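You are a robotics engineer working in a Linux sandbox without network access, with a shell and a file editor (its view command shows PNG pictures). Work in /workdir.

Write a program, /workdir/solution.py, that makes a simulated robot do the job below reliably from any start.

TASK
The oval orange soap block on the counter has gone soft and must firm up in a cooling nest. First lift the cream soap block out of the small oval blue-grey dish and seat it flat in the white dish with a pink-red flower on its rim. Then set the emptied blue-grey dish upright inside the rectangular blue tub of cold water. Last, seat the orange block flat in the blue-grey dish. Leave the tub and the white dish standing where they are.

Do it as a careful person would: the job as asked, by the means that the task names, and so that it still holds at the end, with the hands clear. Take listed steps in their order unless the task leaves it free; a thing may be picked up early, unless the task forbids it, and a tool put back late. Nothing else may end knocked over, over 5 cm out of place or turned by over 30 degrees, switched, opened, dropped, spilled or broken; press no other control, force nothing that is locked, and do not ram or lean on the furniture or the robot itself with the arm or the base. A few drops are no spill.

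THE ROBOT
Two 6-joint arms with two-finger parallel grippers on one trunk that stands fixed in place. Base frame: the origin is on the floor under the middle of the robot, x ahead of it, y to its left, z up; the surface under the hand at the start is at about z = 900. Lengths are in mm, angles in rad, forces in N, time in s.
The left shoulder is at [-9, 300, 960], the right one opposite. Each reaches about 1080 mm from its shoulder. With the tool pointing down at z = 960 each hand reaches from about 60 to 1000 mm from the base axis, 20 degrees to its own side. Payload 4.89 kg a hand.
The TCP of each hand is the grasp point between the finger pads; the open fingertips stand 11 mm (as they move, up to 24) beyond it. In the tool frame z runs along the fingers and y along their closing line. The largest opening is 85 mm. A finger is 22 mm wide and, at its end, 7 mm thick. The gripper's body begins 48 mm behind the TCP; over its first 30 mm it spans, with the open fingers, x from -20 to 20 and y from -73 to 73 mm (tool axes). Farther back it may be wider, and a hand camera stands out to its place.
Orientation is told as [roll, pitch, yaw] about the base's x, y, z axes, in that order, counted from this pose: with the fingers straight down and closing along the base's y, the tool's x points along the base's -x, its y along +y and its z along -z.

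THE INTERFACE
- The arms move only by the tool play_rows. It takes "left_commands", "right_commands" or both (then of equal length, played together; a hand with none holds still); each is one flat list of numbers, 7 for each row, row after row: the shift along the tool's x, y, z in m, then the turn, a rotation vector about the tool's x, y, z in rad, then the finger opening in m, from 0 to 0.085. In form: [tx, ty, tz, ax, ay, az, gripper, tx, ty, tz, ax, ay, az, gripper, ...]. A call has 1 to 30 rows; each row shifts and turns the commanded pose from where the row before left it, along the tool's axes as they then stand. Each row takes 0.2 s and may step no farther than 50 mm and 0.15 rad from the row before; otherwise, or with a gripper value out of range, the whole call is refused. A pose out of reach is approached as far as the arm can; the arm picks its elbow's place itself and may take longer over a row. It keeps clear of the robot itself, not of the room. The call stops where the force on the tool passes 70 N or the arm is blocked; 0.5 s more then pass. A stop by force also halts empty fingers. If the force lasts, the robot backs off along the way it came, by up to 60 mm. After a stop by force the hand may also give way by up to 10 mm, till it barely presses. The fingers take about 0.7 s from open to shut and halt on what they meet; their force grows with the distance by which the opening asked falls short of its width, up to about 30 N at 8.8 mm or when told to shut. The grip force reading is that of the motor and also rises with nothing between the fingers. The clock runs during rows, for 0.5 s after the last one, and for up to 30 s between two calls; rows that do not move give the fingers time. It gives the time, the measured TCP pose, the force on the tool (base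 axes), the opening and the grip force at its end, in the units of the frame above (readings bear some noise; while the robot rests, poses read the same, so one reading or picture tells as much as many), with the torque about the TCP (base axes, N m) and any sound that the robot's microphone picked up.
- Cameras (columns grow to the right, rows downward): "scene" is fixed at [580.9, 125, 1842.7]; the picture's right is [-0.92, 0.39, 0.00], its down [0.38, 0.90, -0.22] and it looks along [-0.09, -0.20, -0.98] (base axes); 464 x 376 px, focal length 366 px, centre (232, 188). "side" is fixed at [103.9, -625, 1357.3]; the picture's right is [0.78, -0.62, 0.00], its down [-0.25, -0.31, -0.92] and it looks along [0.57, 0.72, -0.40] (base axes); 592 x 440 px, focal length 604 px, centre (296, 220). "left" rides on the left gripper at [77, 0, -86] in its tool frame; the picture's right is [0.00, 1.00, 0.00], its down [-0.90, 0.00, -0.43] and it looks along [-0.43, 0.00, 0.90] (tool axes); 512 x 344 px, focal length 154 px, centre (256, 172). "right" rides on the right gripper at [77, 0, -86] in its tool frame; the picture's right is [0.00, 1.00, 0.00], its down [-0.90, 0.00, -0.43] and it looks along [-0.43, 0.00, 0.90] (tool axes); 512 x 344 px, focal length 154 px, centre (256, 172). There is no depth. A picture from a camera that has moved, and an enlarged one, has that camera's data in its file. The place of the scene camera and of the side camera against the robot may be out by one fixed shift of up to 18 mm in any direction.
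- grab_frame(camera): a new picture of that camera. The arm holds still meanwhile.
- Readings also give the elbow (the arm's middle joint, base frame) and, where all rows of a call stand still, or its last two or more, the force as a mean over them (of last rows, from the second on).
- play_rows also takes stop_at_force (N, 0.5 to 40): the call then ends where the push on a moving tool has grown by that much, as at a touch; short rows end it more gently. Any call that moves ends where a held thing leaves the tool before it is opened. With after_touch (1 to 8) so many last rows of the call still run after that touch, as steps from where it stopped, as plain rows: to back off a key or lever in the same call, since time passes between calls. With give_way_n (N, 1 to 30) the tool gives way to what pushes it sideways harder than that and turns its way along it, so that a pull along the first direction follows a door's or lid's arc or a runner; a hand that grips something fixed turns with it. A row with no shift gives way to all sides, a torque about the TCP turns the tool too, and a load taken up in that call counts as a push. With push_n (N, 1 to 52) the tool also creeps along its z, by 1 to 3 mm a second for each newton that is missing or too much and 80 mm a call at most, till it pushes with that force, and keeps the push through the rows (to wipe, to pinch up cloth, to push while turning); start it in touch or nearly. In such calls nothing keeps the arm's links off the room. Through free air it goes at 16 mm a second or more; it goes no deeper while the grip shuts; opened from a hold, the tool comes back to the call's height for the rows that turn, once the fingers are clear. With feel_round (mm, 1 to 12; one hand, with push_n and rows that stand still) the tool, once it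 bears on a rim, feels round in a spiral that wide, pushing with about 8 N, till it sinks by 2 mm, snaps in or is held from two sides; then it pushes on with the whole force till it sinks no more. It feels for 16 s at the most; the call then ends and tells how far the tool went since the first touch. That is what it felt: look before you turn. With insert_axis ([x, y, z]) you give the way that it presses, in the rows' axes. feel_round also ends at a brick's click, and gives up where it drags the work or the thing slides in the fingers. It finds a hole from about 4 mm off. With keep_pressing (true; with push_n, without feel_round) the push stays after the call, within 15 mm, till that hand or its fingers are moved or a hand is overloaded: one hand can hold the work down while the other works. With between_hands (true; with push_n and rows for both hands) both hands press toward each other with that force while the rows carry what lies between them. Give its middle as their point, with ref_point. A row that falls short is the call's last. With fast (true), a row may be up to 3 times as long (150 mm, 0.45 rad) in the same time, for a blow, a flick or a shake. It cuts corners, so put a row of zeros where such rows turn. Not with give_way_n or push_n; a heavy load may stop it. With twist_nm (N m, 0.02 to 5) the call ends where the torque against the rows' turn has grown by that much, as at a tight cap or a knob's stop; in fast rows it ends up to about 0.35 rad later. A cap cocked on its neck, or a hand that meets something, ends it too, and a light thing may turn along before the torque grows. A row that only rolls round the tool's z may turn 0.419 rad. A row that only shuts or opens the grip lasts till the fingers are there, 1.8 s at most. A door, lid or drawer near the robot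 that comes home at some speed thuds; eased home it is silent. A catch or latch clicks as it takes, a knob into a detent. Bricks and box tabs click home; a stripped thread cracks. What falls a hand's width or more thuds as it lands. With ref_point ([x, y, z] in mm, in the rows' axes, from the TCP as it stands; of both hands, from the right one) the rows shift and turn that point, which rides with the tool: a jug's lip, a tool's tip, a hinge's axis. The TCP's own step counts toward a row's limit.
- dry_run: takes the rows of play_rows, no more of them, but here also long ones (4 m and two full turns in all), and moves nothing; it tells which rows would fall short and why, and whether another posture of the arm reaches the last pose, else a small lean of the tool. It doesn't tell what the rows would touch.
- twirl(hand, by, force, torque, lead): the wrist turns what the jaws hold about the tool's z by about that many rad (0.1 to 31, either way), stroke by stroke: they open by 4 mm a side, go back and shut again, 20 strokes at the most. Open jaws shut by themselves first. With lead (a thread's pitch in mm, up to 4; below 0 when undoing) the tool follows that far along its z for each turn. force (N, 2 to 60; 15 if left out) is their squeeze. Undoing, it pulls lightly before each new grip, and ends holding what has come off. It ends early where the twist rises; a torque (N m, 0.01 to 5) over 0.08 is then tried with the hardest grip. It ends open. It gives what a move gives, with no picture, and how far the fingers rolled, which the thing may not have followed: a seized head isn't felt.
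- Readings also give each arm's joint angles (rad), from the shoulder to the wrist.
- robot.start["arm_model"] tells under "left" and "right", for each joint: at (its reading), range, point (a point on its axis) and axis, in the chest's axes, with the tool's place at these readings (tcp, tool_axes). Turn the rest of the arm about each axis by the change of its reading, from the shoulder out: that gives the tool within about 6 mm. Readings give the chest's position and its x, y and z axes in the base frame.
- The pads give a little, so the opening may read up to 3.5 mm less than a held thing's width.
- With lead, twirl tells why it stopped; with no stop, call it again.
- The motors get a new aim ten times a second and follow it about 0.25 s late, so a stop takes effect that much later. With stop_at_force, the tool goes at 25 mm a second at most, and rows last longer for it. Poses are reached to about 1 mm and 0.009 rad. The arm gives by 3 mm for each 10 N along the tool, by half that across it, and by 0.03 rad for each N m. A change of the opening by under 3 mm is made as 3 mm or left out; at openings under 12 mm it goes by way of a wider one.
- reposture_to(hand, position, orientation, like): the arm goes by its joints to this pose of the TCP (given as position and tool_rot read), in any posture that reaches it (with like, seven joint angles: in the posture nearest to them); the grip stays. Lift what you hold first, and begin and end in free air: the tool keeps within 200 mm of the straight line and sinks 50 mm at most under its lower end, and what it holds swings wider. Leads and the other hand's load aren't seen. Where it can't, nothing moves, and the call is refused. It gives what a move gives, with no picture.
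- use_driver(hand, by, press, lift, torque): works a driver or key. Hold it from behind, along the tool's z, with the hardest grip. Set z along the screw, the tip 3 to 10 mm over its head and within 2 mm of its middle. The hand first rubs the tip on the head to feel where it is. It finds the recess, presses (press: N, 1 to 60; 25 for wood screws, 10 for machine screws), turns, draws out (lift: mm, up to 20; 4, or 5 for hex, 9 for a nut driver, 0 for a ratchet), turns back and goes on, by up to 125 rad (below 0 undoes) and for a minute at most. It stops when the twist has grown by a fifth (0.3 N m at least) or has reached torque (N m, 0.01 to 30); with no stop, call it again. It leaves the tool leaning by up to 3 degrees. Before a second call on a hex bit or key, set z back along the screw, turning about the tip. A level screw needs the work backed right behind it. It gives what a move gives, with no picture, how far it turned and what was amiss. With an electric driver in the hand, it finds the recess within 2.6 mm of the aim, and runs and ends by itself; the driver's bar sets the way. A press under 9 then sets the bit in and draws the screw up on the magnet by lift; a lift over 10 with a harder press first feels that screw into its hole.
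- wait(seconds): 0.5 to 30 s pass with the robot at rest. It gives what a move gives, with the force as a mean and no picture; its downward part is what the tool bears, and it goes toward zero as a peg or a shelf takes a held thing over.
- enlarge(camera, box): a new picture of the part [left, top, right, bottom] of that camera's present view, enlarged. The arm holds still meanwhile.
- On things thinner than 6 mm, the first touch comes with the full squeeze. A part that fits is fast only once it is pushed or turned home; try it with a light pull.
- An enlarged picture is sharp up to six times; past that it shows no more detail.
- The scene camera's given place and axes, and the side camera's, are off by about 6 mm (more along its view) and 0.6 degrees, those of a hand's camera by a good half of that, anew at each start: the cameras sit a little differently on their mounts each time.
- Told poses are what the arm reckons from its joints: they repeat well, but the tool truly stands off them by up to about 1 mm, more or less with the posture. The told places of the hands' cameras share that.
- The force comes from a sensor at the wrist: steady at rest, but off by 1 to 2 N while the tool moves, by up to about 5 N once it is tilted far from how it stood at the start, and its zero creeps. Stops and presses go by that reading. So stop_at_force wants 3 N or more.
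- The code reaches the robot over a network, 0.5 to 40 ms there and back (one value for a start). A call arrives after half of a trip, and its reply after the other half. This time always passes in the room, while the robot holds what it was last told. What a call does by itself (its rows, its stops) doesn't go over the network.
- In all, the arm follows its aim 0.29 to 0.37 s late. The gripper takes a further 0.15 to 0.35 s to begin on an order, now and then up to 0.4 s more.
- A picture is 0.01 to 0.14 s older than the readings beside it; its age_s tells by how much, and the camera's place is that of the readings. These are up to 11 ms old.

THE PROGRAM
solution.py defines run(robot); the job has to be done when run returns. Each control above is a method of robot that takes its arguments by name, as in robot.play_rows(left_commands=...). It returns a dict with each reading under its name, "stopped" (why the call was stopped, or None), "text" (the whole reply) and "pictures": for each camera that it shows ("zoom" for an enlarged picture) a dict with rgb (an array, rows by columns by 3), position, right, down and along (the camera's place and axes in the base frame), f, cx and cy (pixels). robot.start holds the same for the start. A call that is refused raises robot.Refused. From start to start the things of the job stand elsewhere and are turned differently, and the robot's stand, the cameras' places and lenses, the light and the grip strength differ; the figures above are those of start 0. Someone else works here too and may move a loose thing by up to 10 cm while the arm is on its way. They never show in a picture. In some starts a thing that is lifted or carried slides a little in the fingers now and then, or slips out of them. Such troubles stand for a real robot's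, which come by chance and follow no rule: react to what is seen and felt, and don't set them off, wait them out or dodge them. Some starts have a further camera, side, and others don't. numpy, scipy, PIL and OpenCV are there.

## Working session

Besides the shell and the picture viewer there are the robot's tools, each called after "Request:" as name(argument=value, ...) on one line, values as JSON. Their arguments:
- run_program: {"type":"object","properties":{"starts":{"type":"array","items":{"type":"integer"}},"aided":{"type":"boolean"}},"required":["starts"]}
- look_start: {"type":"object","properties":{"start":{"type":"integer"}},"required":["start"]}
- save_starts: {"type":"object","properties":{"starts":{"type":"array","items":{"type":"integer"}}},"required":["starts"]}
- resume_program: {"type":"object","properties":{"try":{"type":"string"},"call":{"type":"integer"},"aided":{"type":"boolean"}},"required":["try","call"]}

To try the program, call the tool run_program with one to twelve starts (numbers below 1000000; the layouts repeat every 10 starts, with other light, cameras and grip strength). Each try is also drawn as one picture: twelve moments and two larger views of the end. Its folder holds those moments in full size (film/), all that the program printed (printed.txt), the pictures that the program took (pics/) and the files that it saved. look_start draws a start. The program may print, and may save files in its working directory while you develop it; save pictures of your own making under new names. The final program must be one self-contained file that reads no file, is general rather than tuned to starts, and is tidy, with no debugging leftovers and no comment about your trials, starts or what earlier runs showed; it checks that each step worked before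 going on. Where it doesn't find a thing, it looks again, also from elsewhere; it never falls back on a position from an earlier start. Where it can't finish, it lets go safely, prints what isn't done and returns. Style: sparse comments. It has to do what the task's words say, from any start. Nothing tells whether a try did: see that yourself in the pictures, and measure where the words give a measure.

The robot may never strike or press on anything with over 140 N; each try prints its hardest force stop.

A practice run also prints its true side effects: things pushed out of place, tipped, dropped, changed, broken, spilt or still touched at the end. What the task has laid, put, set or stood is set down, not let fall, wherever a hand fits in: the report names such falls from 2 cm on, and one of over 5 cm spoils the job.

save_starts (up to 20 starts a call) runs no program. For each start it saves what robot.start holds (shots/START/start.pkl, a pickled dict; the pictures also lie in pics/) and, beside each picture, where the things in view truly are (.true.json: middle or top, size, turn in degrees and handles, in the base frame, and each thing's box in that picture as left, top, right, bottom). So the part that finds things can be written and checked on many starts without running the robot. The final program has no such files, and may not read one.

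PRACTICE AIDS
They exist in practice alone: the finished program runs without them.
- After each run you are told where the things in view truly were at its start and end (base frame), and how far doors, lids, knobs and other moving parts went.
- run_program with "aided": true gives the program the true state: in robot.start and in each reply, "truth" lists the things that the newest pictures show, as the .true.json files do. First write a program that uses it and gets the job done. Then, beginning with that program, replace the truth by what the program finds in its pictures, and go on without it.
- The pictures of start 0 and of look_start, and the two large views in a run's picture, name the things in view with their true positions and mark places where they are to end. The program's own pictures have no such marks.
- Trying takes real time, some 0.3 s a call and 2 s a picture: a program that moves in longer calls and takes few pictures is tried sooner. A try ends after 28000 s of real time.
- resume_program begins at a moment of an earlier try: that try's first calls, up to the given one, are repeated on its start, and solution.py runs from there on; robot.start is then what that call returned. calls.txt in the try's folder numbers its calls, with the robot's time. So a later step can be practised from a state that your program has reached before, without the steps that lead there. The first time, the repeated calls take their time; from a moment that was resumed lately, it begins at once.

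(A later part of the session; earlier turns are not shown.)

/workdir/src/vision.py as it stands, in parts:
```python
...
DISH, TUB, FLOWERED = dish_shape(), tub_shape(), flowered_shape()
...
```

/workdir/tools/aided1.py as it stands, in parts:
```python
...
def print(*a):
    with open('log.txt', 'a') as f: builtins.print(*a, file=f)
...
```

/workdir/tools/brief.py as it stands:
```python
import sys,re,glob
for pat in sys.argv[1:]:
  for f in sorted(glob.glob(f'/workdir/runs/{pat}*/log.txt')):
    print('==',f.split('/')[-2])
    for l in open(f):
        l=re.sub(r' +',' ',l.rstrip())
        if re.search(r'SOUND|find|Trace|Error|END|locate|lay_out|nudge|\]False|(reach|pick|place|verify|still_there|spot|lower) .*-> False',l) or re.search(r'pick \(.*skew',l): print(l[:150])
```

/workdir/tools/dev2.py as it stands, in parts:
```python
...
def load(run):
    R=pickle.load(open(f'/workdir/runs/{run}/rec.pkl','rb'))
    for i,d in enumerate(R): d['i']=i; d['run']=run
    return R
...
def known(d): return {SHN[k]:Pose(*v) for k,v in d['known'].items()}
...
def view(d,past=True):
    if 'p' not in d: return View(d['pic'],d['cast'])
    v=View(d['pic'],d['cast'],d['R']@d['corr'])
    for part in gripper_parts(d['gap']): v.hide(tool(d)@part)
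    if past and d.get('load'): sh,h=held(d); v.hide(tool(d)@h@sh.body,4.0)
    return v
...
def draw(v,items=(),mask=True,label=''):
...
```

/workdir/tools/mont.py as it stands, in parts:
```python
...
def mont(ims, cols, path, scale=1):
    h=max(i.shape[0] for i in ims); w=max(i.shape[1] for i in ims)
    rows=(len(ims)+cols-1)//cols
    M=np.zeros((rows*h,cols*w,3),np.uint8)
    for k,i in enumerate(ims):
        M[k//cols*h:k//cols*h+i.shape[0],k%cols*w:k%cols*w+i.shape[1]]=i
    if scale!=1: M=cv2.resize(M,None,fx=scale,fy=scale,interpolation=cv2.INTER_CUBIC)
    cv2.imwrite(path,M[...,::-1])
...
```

Request:
run_program(starts=[41,42,43,46,48,49], aided=true)

```text
start 41: the program ran to its end; ended at 304 s after 238 calls; force stops 0; side effects: none; picture: runs/022_start41/film.png
truly, at the start (base frame, mm): milk soap bar middle [530.0, 120.0, 929.0], turned 178.0 degrees; flower dish top [451.0, 261.0, 906.0], turned -29.0 degrees; soap dish middle [530.0, 120.0, 914.0], turned 90.0 degrees; tablet tub top [511.0, -135.0, 904.0], turned -175.0 degrees; honey soap bar middle [590.0, -262.0, 915.0], turned 128.0 degrees; grey dish top [530.0, 120.0, 916.0], turned 90.0 degrees; laundry tablet tub middle [511.0, -135.0, 925.0], turned -175.0 degrees; flowered soap dish middle [451.0, 261.0, 912.0], turned -29.0 degrees; clothes peg jaw middle [467.0, -348.0, 905.0], turned to -0.0 degrees (shut 0.0, open 11.0); clothes peg middle [472.0, -352.0, 905.0], turned -130.0 degrees; heated roller middle [629.0, -360.0, 929.0], turned -90.0 degrees; make-up sponge middle [519.0, 420.0, 914.0]; heated roller middle [752.0, -229.0, 973.0], turned -90.0 degrees; heated roller middle [752.0, -283.0, 973.0], turned -90.0 degrees; roller heater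 lid middle [778.0, -310.0, 1007.0], turned to -0.0 degrees (shut 0.0, open 100.0); clothes peg middle [502.0, -449.0, 905.0], turned -70.0 degrees
truly, at the end (base frame, mm): milk soap bar middle [450.0, 261.0, 919.0], turned 61.0 degrees; flower dish top [451.0, 261.0, 906.0], turned -29.0 degrees; soap dish middle [519.0, -142.0, 918.0], turned 95.0 degrees; tablet tub top [511.0, -143.0, 904.0], turned -176.0 degrees; honey soap bar middle [520.0, -143.0, 935.0], turned -173.0 degrees; grey dish top [519.0, -142.0, 920.0], turned 95.0 degrees; clothes peg jaw middle [467.0, -348.0, 905.0], turned to -0.0 degrees (shut 0.0, open 11.0); clothes peg middle [472.0, -352.0, 905.0], turned -130.0 degrees; make-up sponge middle [519.0, 420.0, 914.0]; clothes peg jaw middle [496.0, -451.0, 905.0], turned to -0.0 degrees (shut 0.0, open 11.0); clothes peg middle [502.0, -449.0, 905.0], turned -70.0 degrees; flowered soap dish middle [451.0, 261.0, 912.0], turned -29.0 degrees; heated roller middle [629.0, -360.0, 929.0], turned -90.0 degrees; face powder compact lid middle [599.0, 540.0, 915.0], turned to -0.0 degrees (shut 0.0, open 150.0); face powder compact middle [599.0, 540.0, 905.0], turned -78.0 degrees; laundry tablet tub middle [511.0, -143.0, 925.0], turned -176.0 degrees
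truly, parts that move: clothes peg jaw turns from 0 (shut) to 11 (open) degrees: -0 at the start, -0 to -0 on the way, -0 at the end; roller heater lid turns from 0 (shut) to 100 (open) degrees: -0 at the start, -0 to -0 on the way, -0 at the end; make-up mirror head turns from -35 (shut) to 35 (open) degrees: 0 at the start, 0 to 0 on the way, 0 at the end; clothes peg jaw turns from 0 (shut) to 11 (open) degrees: -0 at the start, -0 to -0 on the way, -0 at the end; clothes peg jaw turns from 0 (shut) to 11 (open) degrees: -0 at the start, -0 to -0 on the way, -0 at the end; roller heater switch turns from -7 (shut) to 7 (open) degrees: -7 at the start, -7 to -7 on the way, -7 at the end; face powder compact lid turns from 0 (shut) to 150 (open) degrees: -0 at the start, -0 to -0 on the way, -0 at the end; make-up mirror switch turns from -7 (shut) to 7 (open) degrees: -7 at the start, -7 to -7 on the way, -7 at the end
Done: cream soap into the flowered dish
Done: blue-grey dish into the blue tub
Done: orange soap into the blue-grey dish

start 42: the program ran to its end; ended at 336 s after 243 calls; force stops 0; side effects: spilled 4 ml or g; something was spilt; picture: runs/022_start42/film.png
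truly, at the start (base frame, mm): milk soap bar middle [480.0, 70.0, 929.0], turned 178.0 degrees; flower dish top [581.0, 299.0, 906.0], turned -151.0 degrees; soap dish middle [480.0, 70.0, 914.0], turned 90.0 degrees; tablet tub top [451.0, -148.0, 904.0], turned 10.0 degrees; honey soap bar middle [495.0, -298.0, 915.0], turned -121.0 degrees; grey dish top [480.0, 70.0, 916.0], turned 90.0 degrees; heated roller middle [702.0, -279.0, 973.0], turned -90.0 degrees; laundry tablet tub middle [451.0, -148.0, 925.0], turned 10.0 degrees; heated roller middle [702.0, -333.0, 973.0], turned -90.0 degrees; roller heater lid middle [728.0, -360.0, 1007.0], turned to -0.0 degrees (shut 0.0, open 100.0); make-up mirror head middle [769.0, 260.0, 1150.0], turned to 0.0 degrees (shut -35.0, open 35.0); heated roller middle [579.0, -410.0, 929.0], turned -90.0 degrees; heated roller middle [702.0, -387.0, 973.0], turned -90.0 degrees; heated roller middle [756.0, -279.0, 973.0], turned -90.0 degrees; heated roller middle [756.0, -333.0, 973.0], turned -90.0 degrees; clothes peg jaw middle [417.0, -398.0, 905.0], turned to -0.0 degrees (shut 0.0, open 11.0)
truly, at the end (base frame, mm): milk soap bar middle [581.0, 300.0, 919.0], turned 119.0 degrees; flower dish top [581.0, 299.0, 906.0], turned -151.0 degrees; soap dish middle [442.0, -149.0, 918.0], turned -80.0 degrees; tablet tub top [450.0, -146.0, 904.0], turned 10.0 degrees; honey soap bar middle [441.0, -149.0, 935.0], turned 11.0 degrees; grey dish top [442.0, -149.0, 920.0], turned -80.0 degrees; make-up sponge middle [469.0, 370.0, 914.0]; clothes peg jaw middle [417.0, -398.0, 905.0], turned to -0.0 degrees (shut 0.0, open 11.0); clothes peg middle [422.0, -402.0, 905.0], turned -130.0 degrees; heated roller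 middle [588.0, -409.0, 929.0], turned -90.0 degrees; clothes peg middle [452.0, -499.0, 905.0], turned -70.0 degrees; clothes peg jaw middle [446.0, -501.0, 905.0], turned to -0.0 degrees (shut 0.0, open 11.0); face powder compact lid middle [549.0, 490.0, 915.0], turned to -0.0 degrees (shut 0.0, open 150.0); face powder compact middle [549.0, 490.0, 905.0], turned -78.0 degrees; flowered soap dish middle [581.0, 299.0, 912.0], turned -151.0 degrees; mask spatula middle [448.0, 570.0, 902.0], turned -85.0 degrees
truly, parts that move: roller heater lid turns from 0 (shut) to 100 (open) degrees: -0 at the start, -0 to -0 on the way, -0 at the end; make-up mirror head turns from -35 (shut) to 35 (open) degrees: 0 at the start, 0 to 0 on the way, 0 at the end; clothes peg jaw turns from 0 (shut) to 11 (open) degrees: -0 at the start, -0 to -0 on the way, -0 at the end; make-up mirror switch turns from -7 (shut) to 7 (open) degrees: -7 at the start, -7 to -7 on the way, -7 at the end; clothes peg jaw turns from 0 (shut) to 11 (open) degrees: -0 at the start, -0 to -0 on the way, -0 at the end; clothes peg jaw turns from 0 (shut) to 11 (open) degrees: -0 at the start, -0 to -0 on the way, -0 at the end; face powder compact lid turns from 0 (shut) to 150 (open) degrees: -0 at the start, -0 to -0 on the way, -0 at the end; straightener top arm turns from 0 (shut) to 9 (open) degrees: 9 at the start, 9 to 9 on the way, 9 at the end
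Done: cream soap into the flowered dish
Done: blue-grey dish into the blue tub
Done: orange soap into the blue-grey dish

start 43: the program ran to its end; ended at 280 s after 223 calls; force stops 0; side effects: none; picture: runs/022_start43/film.png
truly, at the start (base frame, mm): milk soap bar middle [580.0, 70.0, 929.0], turned 178.0 degrees; flower dish top [641.0, 284.0, 906.0], turned 91.0 degrees; soap dish middle [580.0, 70.0, 914.0], turned 90.0 degrees; tablet tub top [698.0, -162.0, 904.0], turned -3.0 degrees; honey soap bar middle [642.0, -260.0, 915.0], turned -12.0 degrees; grey dish top [580.0, 70.0, 916.0], turned 90.0 degrees; make-up sponge middle [569.0, 370.0, 914.0]; flowered soap dish middle [641.0, 284.0, 912.0], turned 91.0 degrees; clothes peg jaw middle [517.0, -398.0, 905.0], turned to -0.0 degrees (shut 0.0, open 11.0); clothes peg middle [522.0, -402.0, 905.0], turned -130.0 degrees; make-up mirror head middle [869.0, 260.0, 1150.0], turned to 0.0 degrees (shut -35.0, open 35.0); laundry tablet tub middle [698.0, -162.0, 925.0], turned -3.0 degrees; heated roller middle [679.0, -410.0, 929.0], turned -90.0 degrees; face powder compact lid middle [649.0, 490.0, 915.0], turned to -0.0 degrees (shut 0.0, open 150.0); heated roller middle [802.0, -279.0, 973.0], turned -90.0 degrees; face powder compact middle [649.0, 490.0, 905.0], turned -78.0 degrees
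truly, at the end (base frame, mm): milk soap bar middle [642.0, 286.0, 919.0], turned -179.0 degrees; flower dish top [641.0, 285.0, 906.0], turned 91.0 degrees; soap dish middle [705.0, -164.0, 918.0], turned 78.0 degrees; tablet tub top [698.0, -163.0, 904.0], turned -3.0 degrees; honey soap bar middle [709.0, -158.0, 935.0], turned -3.0 degrees; grey dish top [705.0, -164.0, 920.0], turned 78.0 degrees; clothes peg jaw middle [517.0, -398.0, 905.0], turned to -0.0 degrees (shut 0.0, open 11.0); clothes peg middle [522.0, -402.0, 905.0], turned -130.0 degrees; make-up sponge middle [569.0, 370.0, 914.0]; clothes peg jaw middle [546.0, -501.0, 905.0], turned to -0.0 degrees (shut 0.0, open 11.0); clothes peg middle [552.0, -499.0, 905.0], turned -70.0 degrees; mask spatula middle [548.0, 570.0, 902.0], turned -85.0 degrees; heated roller middle [679.0, -410.0, 929.0], turned -90.0 degrees; flowered soap dish middle [641.0, 285.0, 912.0], turned 91.0 degrees; face powder compact lid middle [649.0, 490.0, 915.0], turned to -0.0 degrees (shut 0.0, open 150.0); face powder compact middle [649.0, 490.0, 905.0], turned -78.0 degrees
truly, parts that move: clothes peg jaw turns from 0 (shut) to 11 (open) degrees: -0 at the start, -0 to -0 on the way, -0 at the end; make-up mirror head turns from -35 (shut) to 35 (open) degrees: 0 at the start, 0 to 0 on the way, 0 at the end; face powder compact lid turns from 0 (shut) to 150 (open) degrees: -0 at the start, -0 to -0 on the way, -0 at the end; clothes peg jaw turns from 0 (shut) to 11 (open) degrees: -0 at the start, -0 to -0 on the way, -0 at the end; clothes peg jaw turns from 0 (shut) to 11 (open) degrees: -0 at the start, -0 to -0 on the way, -0 at the end; make-up mirror switch turns from -7 (shut) to 7 (open) degrees: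 -7 at the start, -7 to -7 on the way, -7 at the end; straightener top arm turns from 0 (shut) to 9 (open) degrees: 9 at the start, 9 to 9 on the way, 9 at the end; hair straightener switch turns from -7 (shut) to 7 (open) degrees: -7 at the start, -7 to -7 on the way, -7 at the end
Done: cream soap into the flowered dish
Done: blue-grey dish into the blue tub
Done: orange soap into the blue-grey dish

start 46: the program ran to its end; ended at 325 s after 259 calls; force stops 0; side effects: none; picture: runs/022_start46/film.png
truly, at the start (base frame, mm): milk soap bar middle [530.0, 70.0, 929.0], turned 178.0 degrees; flower dish top [614.0, 217.0, 906.0], turned 39.0 degrees; soap dish middle [530.0, 70.0, 914.0], turned 90.0 degrees; tablet tub top [477.0, -114.0, 904.0], turned 119.0 degrees; honey soap bar middle [638.0, -308.0, 915.0], turned 170.0 degrees; grey dish top [530.0, 70.0, 916.0], turned 90.0 degrees; roller heater lid middle [778.0, -360.0, 1007.0], turned to -0.0 degrees (shut 0.0, open 100.0); heated roller middle [752.0, -333.0, 973.0], turned -90.0 degrees; heated roller middle [752.0, -279.0, 973.0], turned -90.0 degrees; heated roller middle [752.0, -387.0, 973.0], turned -90.0 degrees; heated roller middle [629.0, -410.0, 929.0], turned -90.0 degrees; heated roller middle [752.0, -441.0, 973.0], turned -90.0 degrees; heated roller middle [806.0, -333.0, 973.0], turned -90.0 degrees; heated roller middle [806.0, -279.0, 973.0], turned -90.0 degrees; heated roller middle [806.0, -387.0, 973.0], turned -90.0 degrees; roller heater switch middle [710.0, -440.0, 923.0], turned to -7.0 degrees (shut -7.0, open 7.0)
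truly, at the end (base frame, mm): milk soap bar middle [614.0, 216.0, 919.0], turned 130.0 degrees; flower dish top [614.0, 217.0, 906.0], turned 39.0 degrees; soap dish middle [475.0, -124.0, 918.0], turned -150.0 degrees; tablet tub top [471.0, -118.0, 904.0], turned 123.0 degrees; honey soap bar middle [473.0, -124.0, 935.0], turned -59.0 degrees; grey dish top [475.0, -124.0, 920.0], turned -150.0 degrees; clothes peg jaw middle [467.0, -397.0, 905.0], turned to -0.0 degrees (shut 0.0, open 11.0); clothes peg middle [472.0, -402.0, 905.0], turned -130.0 degrees; make-up sponge middle [519.0, 370.0, 914.0]; clothes peg jaw middle [496.0, -501.0, 905.0], turned to -0.0 degrees (shut 0.0, open 11.0); clothes peg middle [502.0, -499.0, 905.0], turned -70.0 degrees; heated roller middle [629.0, -410.0, 929.0], turned -90.0 degrees; flowered soap dish middle [614.0, 217.0, 912.0], turned 39.0 degrees; laundry tablet tub middle [471.0, -118.0, 925.0], turned 123.0 degrees; heated roller middle [752.0, -387.0, 973.0], turned -90.0 degrees; heated roller middle [752.0, -333.0, 973.0], turned -90.0 degrees
truly, parts that move: roller heater lid turns from 0 (shut) to 100 (open) degrees: -0 at the start, -0 to -0 on the way, -0 at the end; roller heater switch turns from -7 (shut) to 7 (open) degrees: -7 at the start, -7 to -7 on the way, -7 at the end; make-up mirror head turns from -35 (shut) to 35 (open) degrees: 0 at the start, 0 to 0 on the way, 0 at the end; clothes peg jaw turns from 0 (shut) to 11 (open) degrees: -0 at the start, -0 to -0 on the way, -0 at the end; clothes peg jaw turns from 0 (shut) to 11 (open) degrees: -0 at the start, -0 to -0 on the way, -0 at the end; clothes peg jaw turns from 0 (shut) to 11 (open) degrees: -0 at the start, -0 to -0 on the way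, -0 at the end; make-up mirror switch turns from -7 (shut) to 7 (open) degrees: -7 at the start, -7 to -7 on the way, -7 at the end; straightener top arm turns from 0 (shut) to 9 (open) degrees: 9 at the start, 9 to 9 on the way, 9 at the end
Done: cream soap into the flowered dish
Done: blue-grey dish into the blue tub
Done: orange soap into the blue-grey dish

start 48: the program ran to its end; ended at 277 s after 282 calls; force stops 0; side effects: grey dish tipped; picture: runs/022_start48/film.png
truly, at the start (base frame, mm): milk soap bar middle [480.0, 120.0, 929.0], turned 178.0 degrees; flower dish top [438.0, 316.0, 906.0], turned -82.0 degrees; soap dish middle [480.0, 120.0, 914.0], turned 90.0 degrees; tablet tub top [441.0, -32.0, 904.0], turned -56.0 degrees; honey soap bar middle [548.0, -221.0, 915.0], turned 12.0 degrees; grey dish top [480.0, 120.0, 916.0], turned 90.0 degrees; flowered soap dish middle [438.0, 316.0, 912.0], turned -82.0 degrees; make-up sponge middle [469.0, 420.0, 914.0]; make-up mirror head middle [769.0, 310.0, 1150.0], turned to 0.0 degrees (shut -35.0, open 35.0); laundry tablet tub middle [441.0, -32.0, 925.0], turned -56.0 degrees; face powder compact lid middle [549.0, 540.0, 915.0], turned to -0.0 degrees (shut 0.0, open 150.0); face powder compact middle [549.0, 540.0, 905.0], turned -78.0 degrees; make-up mirror switch middle [723.0, 310.0, 925.0], turned to -7.0 degrees (shut -7.0, open 7.0); make-up mirror middle [769.0, 310.0, 1025.0], turned -90.0 degrees; mask spatula middle [448.0, 620.0, 902.0], turned -85.0 degrees; day cream jar lid middle [717.0, 523.0, 933.0], turned -93.0 degrees
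truly, at the end (base frame, mm): milk soap bar middle [437.0, 318.0, 919.0], turned -169.0 degrees; flower dish top [438.0, 317.0, 906.0], turned -80.0 degrees; soap dish middle [472.0, 56.0, 934.0], turned -162.0 degrees; tablet tub top [439.0, -33.0, 904.0], turned -55.0 degrees; honey soap bar middle [548.0, -221.0, 915.0], turned 12.0 degrees; grey dish top [473.0, 57.0, 935.0], turned -162.0 degrees; make-up sponge middle [469.0, 420.0, 914.0]; clothes peg middle [422.0, -352.0, 905.0], turned -130.0 degrees; clothes peg jaw middle [417.0, -348.0, 905.0], turned to -0.0 degrees (shut 0.0, open 11.0); flowered soap dish middle [438.0, 317.0, 912.0], turned -80.0 degrees; clothes peg middle [452.0, -449.0, 905.0], turned -70.0 degrees; clothes peg jaw middle [446.0, -451.0, 905.0], turned to -0.0 degrees (shut 0.0, open 11.0); heated roller middle [579.0, -360.0, 929.0], turned -90.0 degrees; face powder compact lid middle [549.0, 540.0, 915.0], turned to -0.0 degrees (shut 0.0, open 150.0); face powder compact middle [549.0, 540.0, 905.0], turned -78.0 degrees; heated roller middle [702.0, -391.0, 973.0], turned -90.0 degrees
truly, parts that move: make-up mirror head turns from -35 (shut) to 35 (open) degrees: 0 at the start, 0 to 0 on the way, 0 at the end; face powder compact lid turns from 0 (shut) to 150 (open) degrees: -0 at the start, -0 to -0 on the way, -0 at the end; make-up mirror switch turns from -7 (shut) to 7 (open) degrees: -7 at the start, -7 to -7 on the way, -7 at the end; straightener top arm turns from 0 (shut) to 9 (open) degrees: 9 at the start, 9 to 9 on the way, 9 at the end; roller heater lid turns from 0 (shut) to 100 (open) degrees: -0 at the start, -0 to -0 on the way, -0 at the end; clothes peg jaw turns from 0 (shut) to 11 (open) degrees: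 -0 at the start, -0 to -0 on the way, -0 at the end; clothes peg jaw turns from 0 (shut) to 11 (open) degrees: -0 at the start, -0 to -0 on the way, -0 at the end; clothes peg jaw turns from 0 (shut) to 11 (open) degrees: -0 at the start, -0 to -0 on the way, -0 at the end
Stopped: the blue-grey dish cannot be made out
Done: cream soap into the flowered dish
NOT done: blue-grey dish into the blue tub
NOT done: orange soap into the blue-grey dish

start 49: the program ran to its end; ended at 422 s after 315 calls; force stops 0; side effects: none; picture: runs/022_start49/film.png
truly, at the start (base frame, mm): milk soap bar middle [580.0, 70.0, 929.0], turned 178.0 degrees; flower dish top [682.0, 236.0, 906.0], turned 43.0 degrees; soap dish middle [580.0, 70.0, 914.0], turned 90.0 degrees; tablet tub top [526.0, -106.0, 904.0], turned 34.0 degrees; honey soap bar middle [670.0, -330.0, 915.0], turned -11.0 degrees; grey dish top [580.0, 70.0, 916.0], turned 90.0 degrees; laundry tablet tub middle [526.0, -106.0, 925.0], turned 34.0 degrees; make-up sponge middle [569.0, 370.0, 914.0]; clothes peg jaw middle [517.0, -398.0, 905.0], turned to -0.0 degrees (shut 0.0, open 11.0); clothes peg middle [522.0, -402.0, 905.0], turned -130.0 degrees; flowered soap dish middle [682.0, 236.0, 912.0], turned 43.0 degrees; heated roller middle [679.0, -410.0, 929.0], turned -90.0 degrees; make-up mirror head middle [869.0, 260.0, 1150.0], turned to 0.0 degrees (shut -35.0, open 35.0); straightener top arm middle [773.0, -40.0, 945.0], turned to 9.0 degrees (shut 0.0, open 9.0); heated roller middle [802.0, -279.0, 973.0], turned -90.0 degrees
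truly, at the end (base frame, mm): milk soap bar middle [682.0, 236.0, 919.0], turned 135.0 degrees; flower dish top [682.0, 236.0, 906.0], turned 43.0 degrees; soap dish middle [533.0, -101.0, 918.0], turned 124.0 degrees; tablet tub top [526.0, -106.0, 904.0], turned 34.0 degrees; honey soap bar middle [535.0, -102.0, 935.0], turned 37.0 degrees; grey dish top [533.0, -101.0, 920.0], turned 124.0 degrees; clothes peg jaw middle [517.0, -398.0, 905.0], turned to -0.0 degrees (shut 0.0, open 11.0); clothes peg middle [522.0, -402.0, 905.0], turned -130.0 degrees; make-up sponge middle [569.0, 370.0, 914.0]; clothes peg jaw middle [546.0, -501.0, 905.0], turned to -0.0 degrees (shut 0.0, open 11.0); clothes peg middle [552.0, -499.0, 905.0], turned -70.0 degrees; mask spatula middle [548.0, 570.0, 902.0], turned -85.0 degrees; face powder compact lid middle [649.0, 490.0, 915.0], turned to -0.0 degrees (shut 0.0, open 150.0); heated roller middle [692.0, -427.0, 929.0], turned -94.0 degrees; face powder compact middle [649.0, 490.0, 905.0], turned -78.0 degrees; mixing cup middle [569.0, 640.0, 935.0], turned -90.0 degrees
truly, parts that move: clothes peg jaw turns from 0 (shut) to 11 (open) degrees: -0 at the start, -0 to -0 on the way, -0 at the end; make-up mirror head turns from -35 (shut) to 35 (open) degrees: 0 at the start, 0 to 0 on the way, 0 at the end; straightener top arm turns from 0 (shut) to 9 (open) degrees: 9 at the start, 9 to 9 on the way, 9 at the end; face powder compact lid turns from 0 (shut) to 150 (open) degrees: -0 at the start, -0 to -0 on the way, -0 at the end; make-up mirror switch turns from -7 (shut) to 7 (open) degrees: -7 at the start, -7 to -7 on the way, -7 at the end; clothes peg jaw turns from 0 (shut) to 11 (open) degrees: -0 at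 the start, -0 to -0 on the way, -0 at the end; clothes peg jaw turns from 0 (shut) to 11 (open) degrees: -0 at the start, -0 to -0 on the way, -0 at the end; hair straightener switch turns from -7 (shut) to 7 (open) degrees: -7 at the start, -7 to -7 on the way, -7 at the end
Done: cream soap into the flowered dish
Done: blue-grey dish into the blue tub
Done: orange soap into the blue-grey dish
```

```bash
cd /workdir && python tools/brief.py 022 | grep -v "place (.*False\|pick (.*G[0-3]) -> False.*zzz" | sed 's/ gap .*//' 
```

```text
== 022_start41
 44.5 SOUND staged drop cream soap 46
 135.6 SOUND staged drop blue-grey dish 90
 205.6 SOUND staged drop orange soap 26
 257.9 #83 nudge (orange blue-grey) -> None
 303.9 END cpu 21
== 022_start42
 46.8 SOUND staged drop cream soap 47
 136.1 SOUND staged drop blue-grey dish 39
 212.8 SOUND staged drop orange soap 68
 219.2 #75 find (orange) -> None
 224.5 #77 locate (orange) -> [547.7 -333.9 917.4 y36.8 t85.8] ERR [ 1.7 0.1 -1.6] y-0.2 tt95
 240.4 #80 still_there (orange) -> False known ERR [ 1.7 0.1 -1.6] y-0.2 tt95
 242.3 #80 reach (orange Gskew) -> False
 242.3 #80 pick (orange Gskew) -> False
 242.3 #80 lay_out (orange) -> None
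 252.7 #85 locate (orange) -> [547.7 -334.0 917.8 y36.8 t86.2] ERR [ 1.7 0. -1.2] y-0.2 tt95
 269.9 #88 pick (orange Gskew) -> True
 285.4 #88 lay_out (orange) -> None
 335.9 END cpu 29
== 022_start43
 45.5 SOUND staged drop cream soap 59
 158.6 SOUND staged drop blue-grey dish 87
 169.5 #59 find (blue-grey) -> None
 178.9 #63 locate (blue-grey) -> [657.0 -92.7 932.9 y-5.7 t9.4] ERR [ 2.6 1.5 -15. ] y1.3 tt18
 185.0 #65 still_there (blue-grey) -> False known ERR [ 33.3 -14.3 -14.6] y-40.1 tt18
 185.0 #65 reach (blue-grey G0) -> False
 185.0 #65 pick (blue-grey G0) -> False
 195.9 #70 locate (blue-grey) -> [652.4 -99.6 947.3 y-0.5 t17.7] ERR [ 1.8 -1.5 -1.1] y6.5 tt18
 249.7 SOUND staged drop orange soap 29
 279.6 END cpu 22
== 022_start46
 44.8 SOUND staged drop cream soap 46
 132.7 SOUND staged drop blue-grey dish 68
 141.9 #50 locate (blue-grey) -> [516.0 -34.3 902.4 y116.0 t21.2] ERR [ -0.9 -0.2 -11.2] y4.0 tt34
 152.6 #53 still_there (blue-grey) -> False known ERR [ 6.6 -17. -7.3] y1.7 tt20
 154.3 #53 reach (blue-grey G2) -> False
 154.3 #53 pick (blue-grey G2) -> False
 216.9 SOUND staged drop orange soap 49
 271.4 #90 nudge (orange blue-grey) -> None
 294.2 #101 still_there (blue-grey) -> False known ERR [-2.1 0.8 0.2] y0.1 tt0
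 298.1 #102 lower (blue-grey) -> False
 324.9 END cpu 24
== 022_start48
 48.4 SOUND staged drop cream soap 34
 105.5 #34 nudge (cream flowered) -> None
 161.4 #54 still_there (blue-grey) -> False known ERR [ -4.6 -40.4 -2.1] y1.5 tt0
 161.4 #54 reach (blue-grey G3) -> False
 161.4 #54 pick (blue-grey G3) -> False
 194.5 SOUND staged drop blue-grey dish 72
 200.9 #70 spot (left blue-grey) -> False
 200.9 #74 spot (left blue-grey) -> False
 200.9 #80 spot (scene blue-grey) -> False
 207.0 #82 find (blue-grey) -> None
 209.6 #87 spot (left blue-grey) -> False
 209.6 #92 spot (left blue-grey) -> False
 209.6 #97 spot (scene blue-grey) -> False
 215.8 #99 find (blue-grey) -> None
 223.8 #106 spot (left blue-grey) -> False
 223.8 #110 spot (left blue-grey) -> False
 223.8 #116 spot (scene blue-grey) -> False
 231.2 #118 find (blue-grey) -> None
 234.6 #122 spot (left blue-grey) -> False
 234.6 #125 spot (left blue-grey) -> False
 234.6 #130 spot (scene blue-grey) -> False
 240.9 #132 find (blue-grey) -> None
 243.4 #137 spot (left blue-grey) -> False
 243.4 #141 spot (left blue-grey) -> False
 243.4 #146 spot (scene blue-grey) -> False
 249.5 #148 find (blue-grey) -> None
 257.6 #155 spot (left blue-grey) -> False
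 257.6 #158 spot (left blue-grey) -> False
 257.6 #164 spot (scene blue-grey) -> False
 265.0 #166 find (blue-grey) -> None
 268.4 #170 spot (left blue-grey) -> False
 268.4 #173 spot (left blue-grey) -> False
 268.4 #177 spot (scene blue-grey) -> False
 274.5 #179 find (blue-grey) -> None
 276.7 END cpu 43
== 022_start49
 44.0 SOUND staged drop cream soap 49
 56.9 #25 locate (cream) -> [631.2 133.3 917.8 y17.0 t58.6] ERR [ 0.2 -0.7 -0.2] y0.0 tt61
 68.8 #28 still_there (cream) -> False known ERR [ 0.2 -0.7 -0.2] y0.0 tt61
 70.5 #28 reach (cream Gskew) -> False
 70.5 #28 pick (cream Gskew) -> False
 70.5 #28 lay_out (cream) -> None
 81.9 #33 locate (cream) -> [630.9 133.7 919.5 y16.7 t61.6] ERR [-0.1 -0.3 1.5] y-0.3 tt61
 95.1 #36 pick (cream Gskew) -> True
 108.6 #36 lay_out (cream) -> None
 194.2 SOUND staged drop blue-grey dish 70
 204.2 #66 locate (blue-grey) -> [544.4 -36.8 951.4 y38.8 t4.0] ERR [0.3 0.6 1.7] y1.8 tt0
 268.6 #92 still_there (orange) -> False known ERR [-0.4 0.7 0. ] y0.6 tt180
 270.4 #92 reach (orange G1) -> False
 270.4 #92 pick (orange G1) -> False
 304.8 SOUND staged drop orange soap 63
 311.4 #107 find (orange) -> None
 317.0 #109 locate (orange) -> [683.1 -348.0 918.3 y66.5 t68.7] ERR [0.1 1. 0.3] y-0.5 tt65
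 332.3 #112 still_there (orange) -> False known ERR [0.1 1. 0.3] y-0.5 tt65
 334.1 #112 reach (orange Gskew) -> False
 334.1 #112 pick (orange Gskew) -> False
 334.1 #112 lay_out (orange) -> None
 343.8 #117 locate (orange) -> [683.0 -348.0 918.7 y66.4 t69.2] ERR [-0. 1. 0.7] y-0.6 tt65
 360.6 #120 pick (orange Gskew) -> True
 374.5 #120 lay_out (orange) -> None
 422.1 END cpu 40
```

```bash
cd /workdir && grep -E "STOP|SOUND|plan|match \((blue|orange)|check_load|pick |lower|verify" runs/022_start42/log.txt | awk '$1>130 && $1<215' | sed 's/  */ /g; s/stopped in row//' | cut -c1-125; grep -E "match \(blue-grey" runs/022_start48/log.txt | awk '$1>195 && $1<220' | sed 's/  */ /g' | cut -c1-125 | grep -v "ERR \[ *-\?[0-9][0-9][0-9]" | head -12; python - <<'E'
import sys; sys.path.insert(0,'/workdir/tools')
from dev2 import *
ims=[]
R=load('022_start42')
ids=[d['i'] for d in R if 136<d['t']<190 and d['zoom'] and ('locate:blue-grey' in d['tag'] or 'check_load' in d['tag'])]
for i in ids[:4]: ims.append(cv2.resize(draw(view(R[i]),mask=False,label='42 #%d'%i),(400,300)))
R=load('022_start48')
ids=[d['i'] for d in R if d['t']>195 and d['zoom'] and d['tag'].endswith('locate:blue-grey')]
print(ids)
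for i in ids[:4]: ims.append(cv2.resize(draw(view(R[i]),[(DISH,known(R[i])[DISH],(255,0,0))],mask=False,label='48 #%d'%i),(400,300)))
print(R[ids[1]]['truth']['soap dish'])
mont(ims,4,'/workdir/out/m.png',1.0)
E
```

```text
 136.1 SOUND staged drop blue-grey dish 39
 136.1 #46 check_load () -> False gap 0.0 [446.9 -111.8 980.8 y10.3 t0.2]ERR [ -33.2 -180.8 -1.9] y9.3 tt1
 142.4 #47 match (blue) -> [450.6 -147.1 900.0 y9.9 t0.0] s0.63 e0.67 c0.94 v1.00 ERR [ 0.6 -0.1 0. ] y-0.1 tt0
 143.8 #49 match (blue-grey) -> [459.2 -145.6 904.0 y-2.0 t0.0] s0.33 e0.39 c0.84 v1.00 ERR [ 3.2 -1.6 0.3] y0.0 tt0
 145.2 #50 match (blue-grey) -> [459.3 -144.8 904.0 y-1.7 t0.0] s0.38 e0.45 c0.85 v1.00 ERR [ 3.3 -0.8 0.3] y0.3 tt0
 148.2 #51 match (blue-grey) -> [459.2 -144.4 904.0 y-2.2 t0.0] s0.35 e0.41 c0.86 v1.00 ERR [ 3.2 -0.4 0.3] y-0.2 tt0
 148.2 #52 plan (blue-grey blue) -> (G0 3.1) pick [12, 15, 64, 64] put [11, 7, 12, 6, 6, 12, 7, 11]
 162.7 #54 pick (blue-grey G0) -> True gap 5.5 [ 400.1 -142.3 944.9][ 0.3 0. -1.6]
 164.8 #55 check_load () -> True gap 5.5 [458.5 -143.6 981.1 y-2.2 t0.2]ERR [ 1.6 0.4 -0.6] y-0.2 tt0
 171.0 #56 check_load () -> True gap 5.5 [441.4 -148.4 982.5 y-170.3 t0.4]ERR [-1.7 -0.3 -0.2] y-0.3 tt1
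 173.1 #58 check_load () -> True gap 5.5 [441.3 -148.7 959.2 y-169.8 t0.1]ERR [-1.7 -0.7 -0.5] y-0.8 tt0
 178.3 STOP  7 (right hand): the force right [499.3, -138.5, 945.0] [-0.6, 0.1, 0.0]
 178.3 #59 lower (blue) -> True gap 5.5 [ 499.3 -138.5 945. ][0.3 0. 1.7]
 186.7 #60 match (blue) -> [450.7 -147.0 900.0 y10.0 t0.0] s0.65 e0.69 c0.95 v1.00 ERR [ 0.7 -0. 0. ] y-0.0 tt0
 186.7 #61 match (blue-grey) -> [442.5 -149.0 904.0 y9.4 t0.0] s0.34 e0.41 c0.82 v1.00 ERR [0.5 0. 0.3] y-0.6 tt0
 186.7 #61 verify (blue-grey blue) -> True gap 85.1 [ 450.9 -146.5 1049.5][ 0. -0. -0.]
 188.0 #62 match (blue) -> [450.7 -147.0 900.0 y10.0 t0.0] s0.64 e0.68 c0.95 v1.00 ERR [ 0.7 -0. 0. ] y-0.0 tt0
 188.0 #63 match (blue-grey) -> [442.0 -149.2 904.0 y10.5 t0.0] s0.32 e0.39 c0.81 v1.00 ERR [ 0. -0.2 0.3] y0.5 tt0
 190.2 #65 match (orange) -> [496.0 -298.9 915.0 y58.7 t0.0] s0.67 e0.77 c0.87 v1.00 ERR [ 1. -0.9 0. ] y-0.3 tt0
 190.2 #66 plan (orange blue-grey) -> (G0 0.0) pick [1, 279, 13, 0] put [2, 438, 3, 2, 438, 2, 2, 3]
 202.2 #68 pick (orange G0) -> True gap 38.4 [ 495.4 -299.1 928.4][-0. 0. 1.]
 204.5 #69 check_load () -> True gap 38.4 [496.0 -299.2 999.6 y58.2 t0.1]ERR [ 0. -0.2 0.6] y-0.8 tt0
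 212.8 SOUND staged drop orange soap 68
 212.8 #69 check_load () -> False gap 32.5 [465.0 -213.7 1000.2 y10.8 t0.1]ERR [-31. 85.3 1.2] y-48.2 tt0
 200.9 #65 match (blue-grey) -> [510.1 44.9 900.0 y143.3 t0.0] s0.03 e0.13 c0.23 v1.00 ERR [ 38.1 -11.1 -19.7] y35.3 tt65
 200.9 #68 match (blue-grey) -> [510.7 45.3 900.0 y136.6 t0.0] s0.03 e0.13 c0.24 v1.00 ERR [ 38.7 -10.7 -19.7] y28.6 tt65
 200.9 #69 match (blue-grey) -> [509.9 46.1 900.0 y135.9 t0.0] s0.03 e0.13 c0.26 v1.00 ERR [ 37.9 -9.9 -19.7] y27.9 tt65
 200.9 #73 match (blue-grey) -> [510.6 45.3 900.0 y136.5 t0.0] s0.03 e0.13 c0.24 v1.00 ERR [ 38.6 -10.7 -19.7] y28.5 tt65
 200.9 #74 match (blue-grey) -> [509.2 46.2 900.0 y137.8 t0.0] s0.03 e0.14 c0.24 v1.00 ERR [ 37.2 -9.8 -19.7] y29.8 tt65
 200.9 #77 match (blue-grey) -> [512.8 -7.0 900.0 y65.8 t0.0] s0.02 e0.24 c0.07 v1.00 ERR [ 40.8 -63. -19.7] y-42.2 tt65
 200.9 #78 match (blue-grey) -> [458.2 306.1 972.9 y157.8 t36.2] s0.06 e0.37 c0.15 v1.00 ERR [ -8.3 256.5 50.4] y49.8 tt65
 207.0 #82 match (blue-grey) -> [490.9 64.9 918.7 y114.0 t41.6] s0.20 e0.29 c0.71 v1.00 ERR [ 9.4 8.2 -4.6] y6.0 tt65
 209.6 #83 match (blue-grey) -> [485.6 58.2 900.0 y122.4 t0.0] s0.05 e0.16 c0.30 v1.00 ERR [ 13.6 2.2 -19.7] y14.4 tt65
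 209.6 #85 match (blue-grey) -> [485.3 58.5 900.0 y121.3 t0.0] s0.05 e0.16 c0.31 v1.00 ERR [ 13.3 2.5 -19.7] y13.3 tt65
 209.6 #89 match (blue-grey) -> [485.4 58.1 900.0 y123.4 t0.0] s0.05 e0.16 c0.31 v1.00 ERR [ 13.4 2.1 -19.7] y15.4 tt65
 209.6 #92 match (blue-grey) -> [485.7 58.0 900.0 y123.0 t0.0] s0.04 e0.16 c0.28 v1.00 ERR [ 13.7 2. -19.7] y15.0 tt65
[65, 83, 100, 101, 119, 133, 149, 150, 167]
{'name': 'soap dish', 'centre': [472.0, 56.0, 934.0], 'size': [82.0, 113.0, 29.0], 'yaw': -162.0, 'tilt': 65, 'foot_top_z': [884.0, 984.0], 'at': 84}
```

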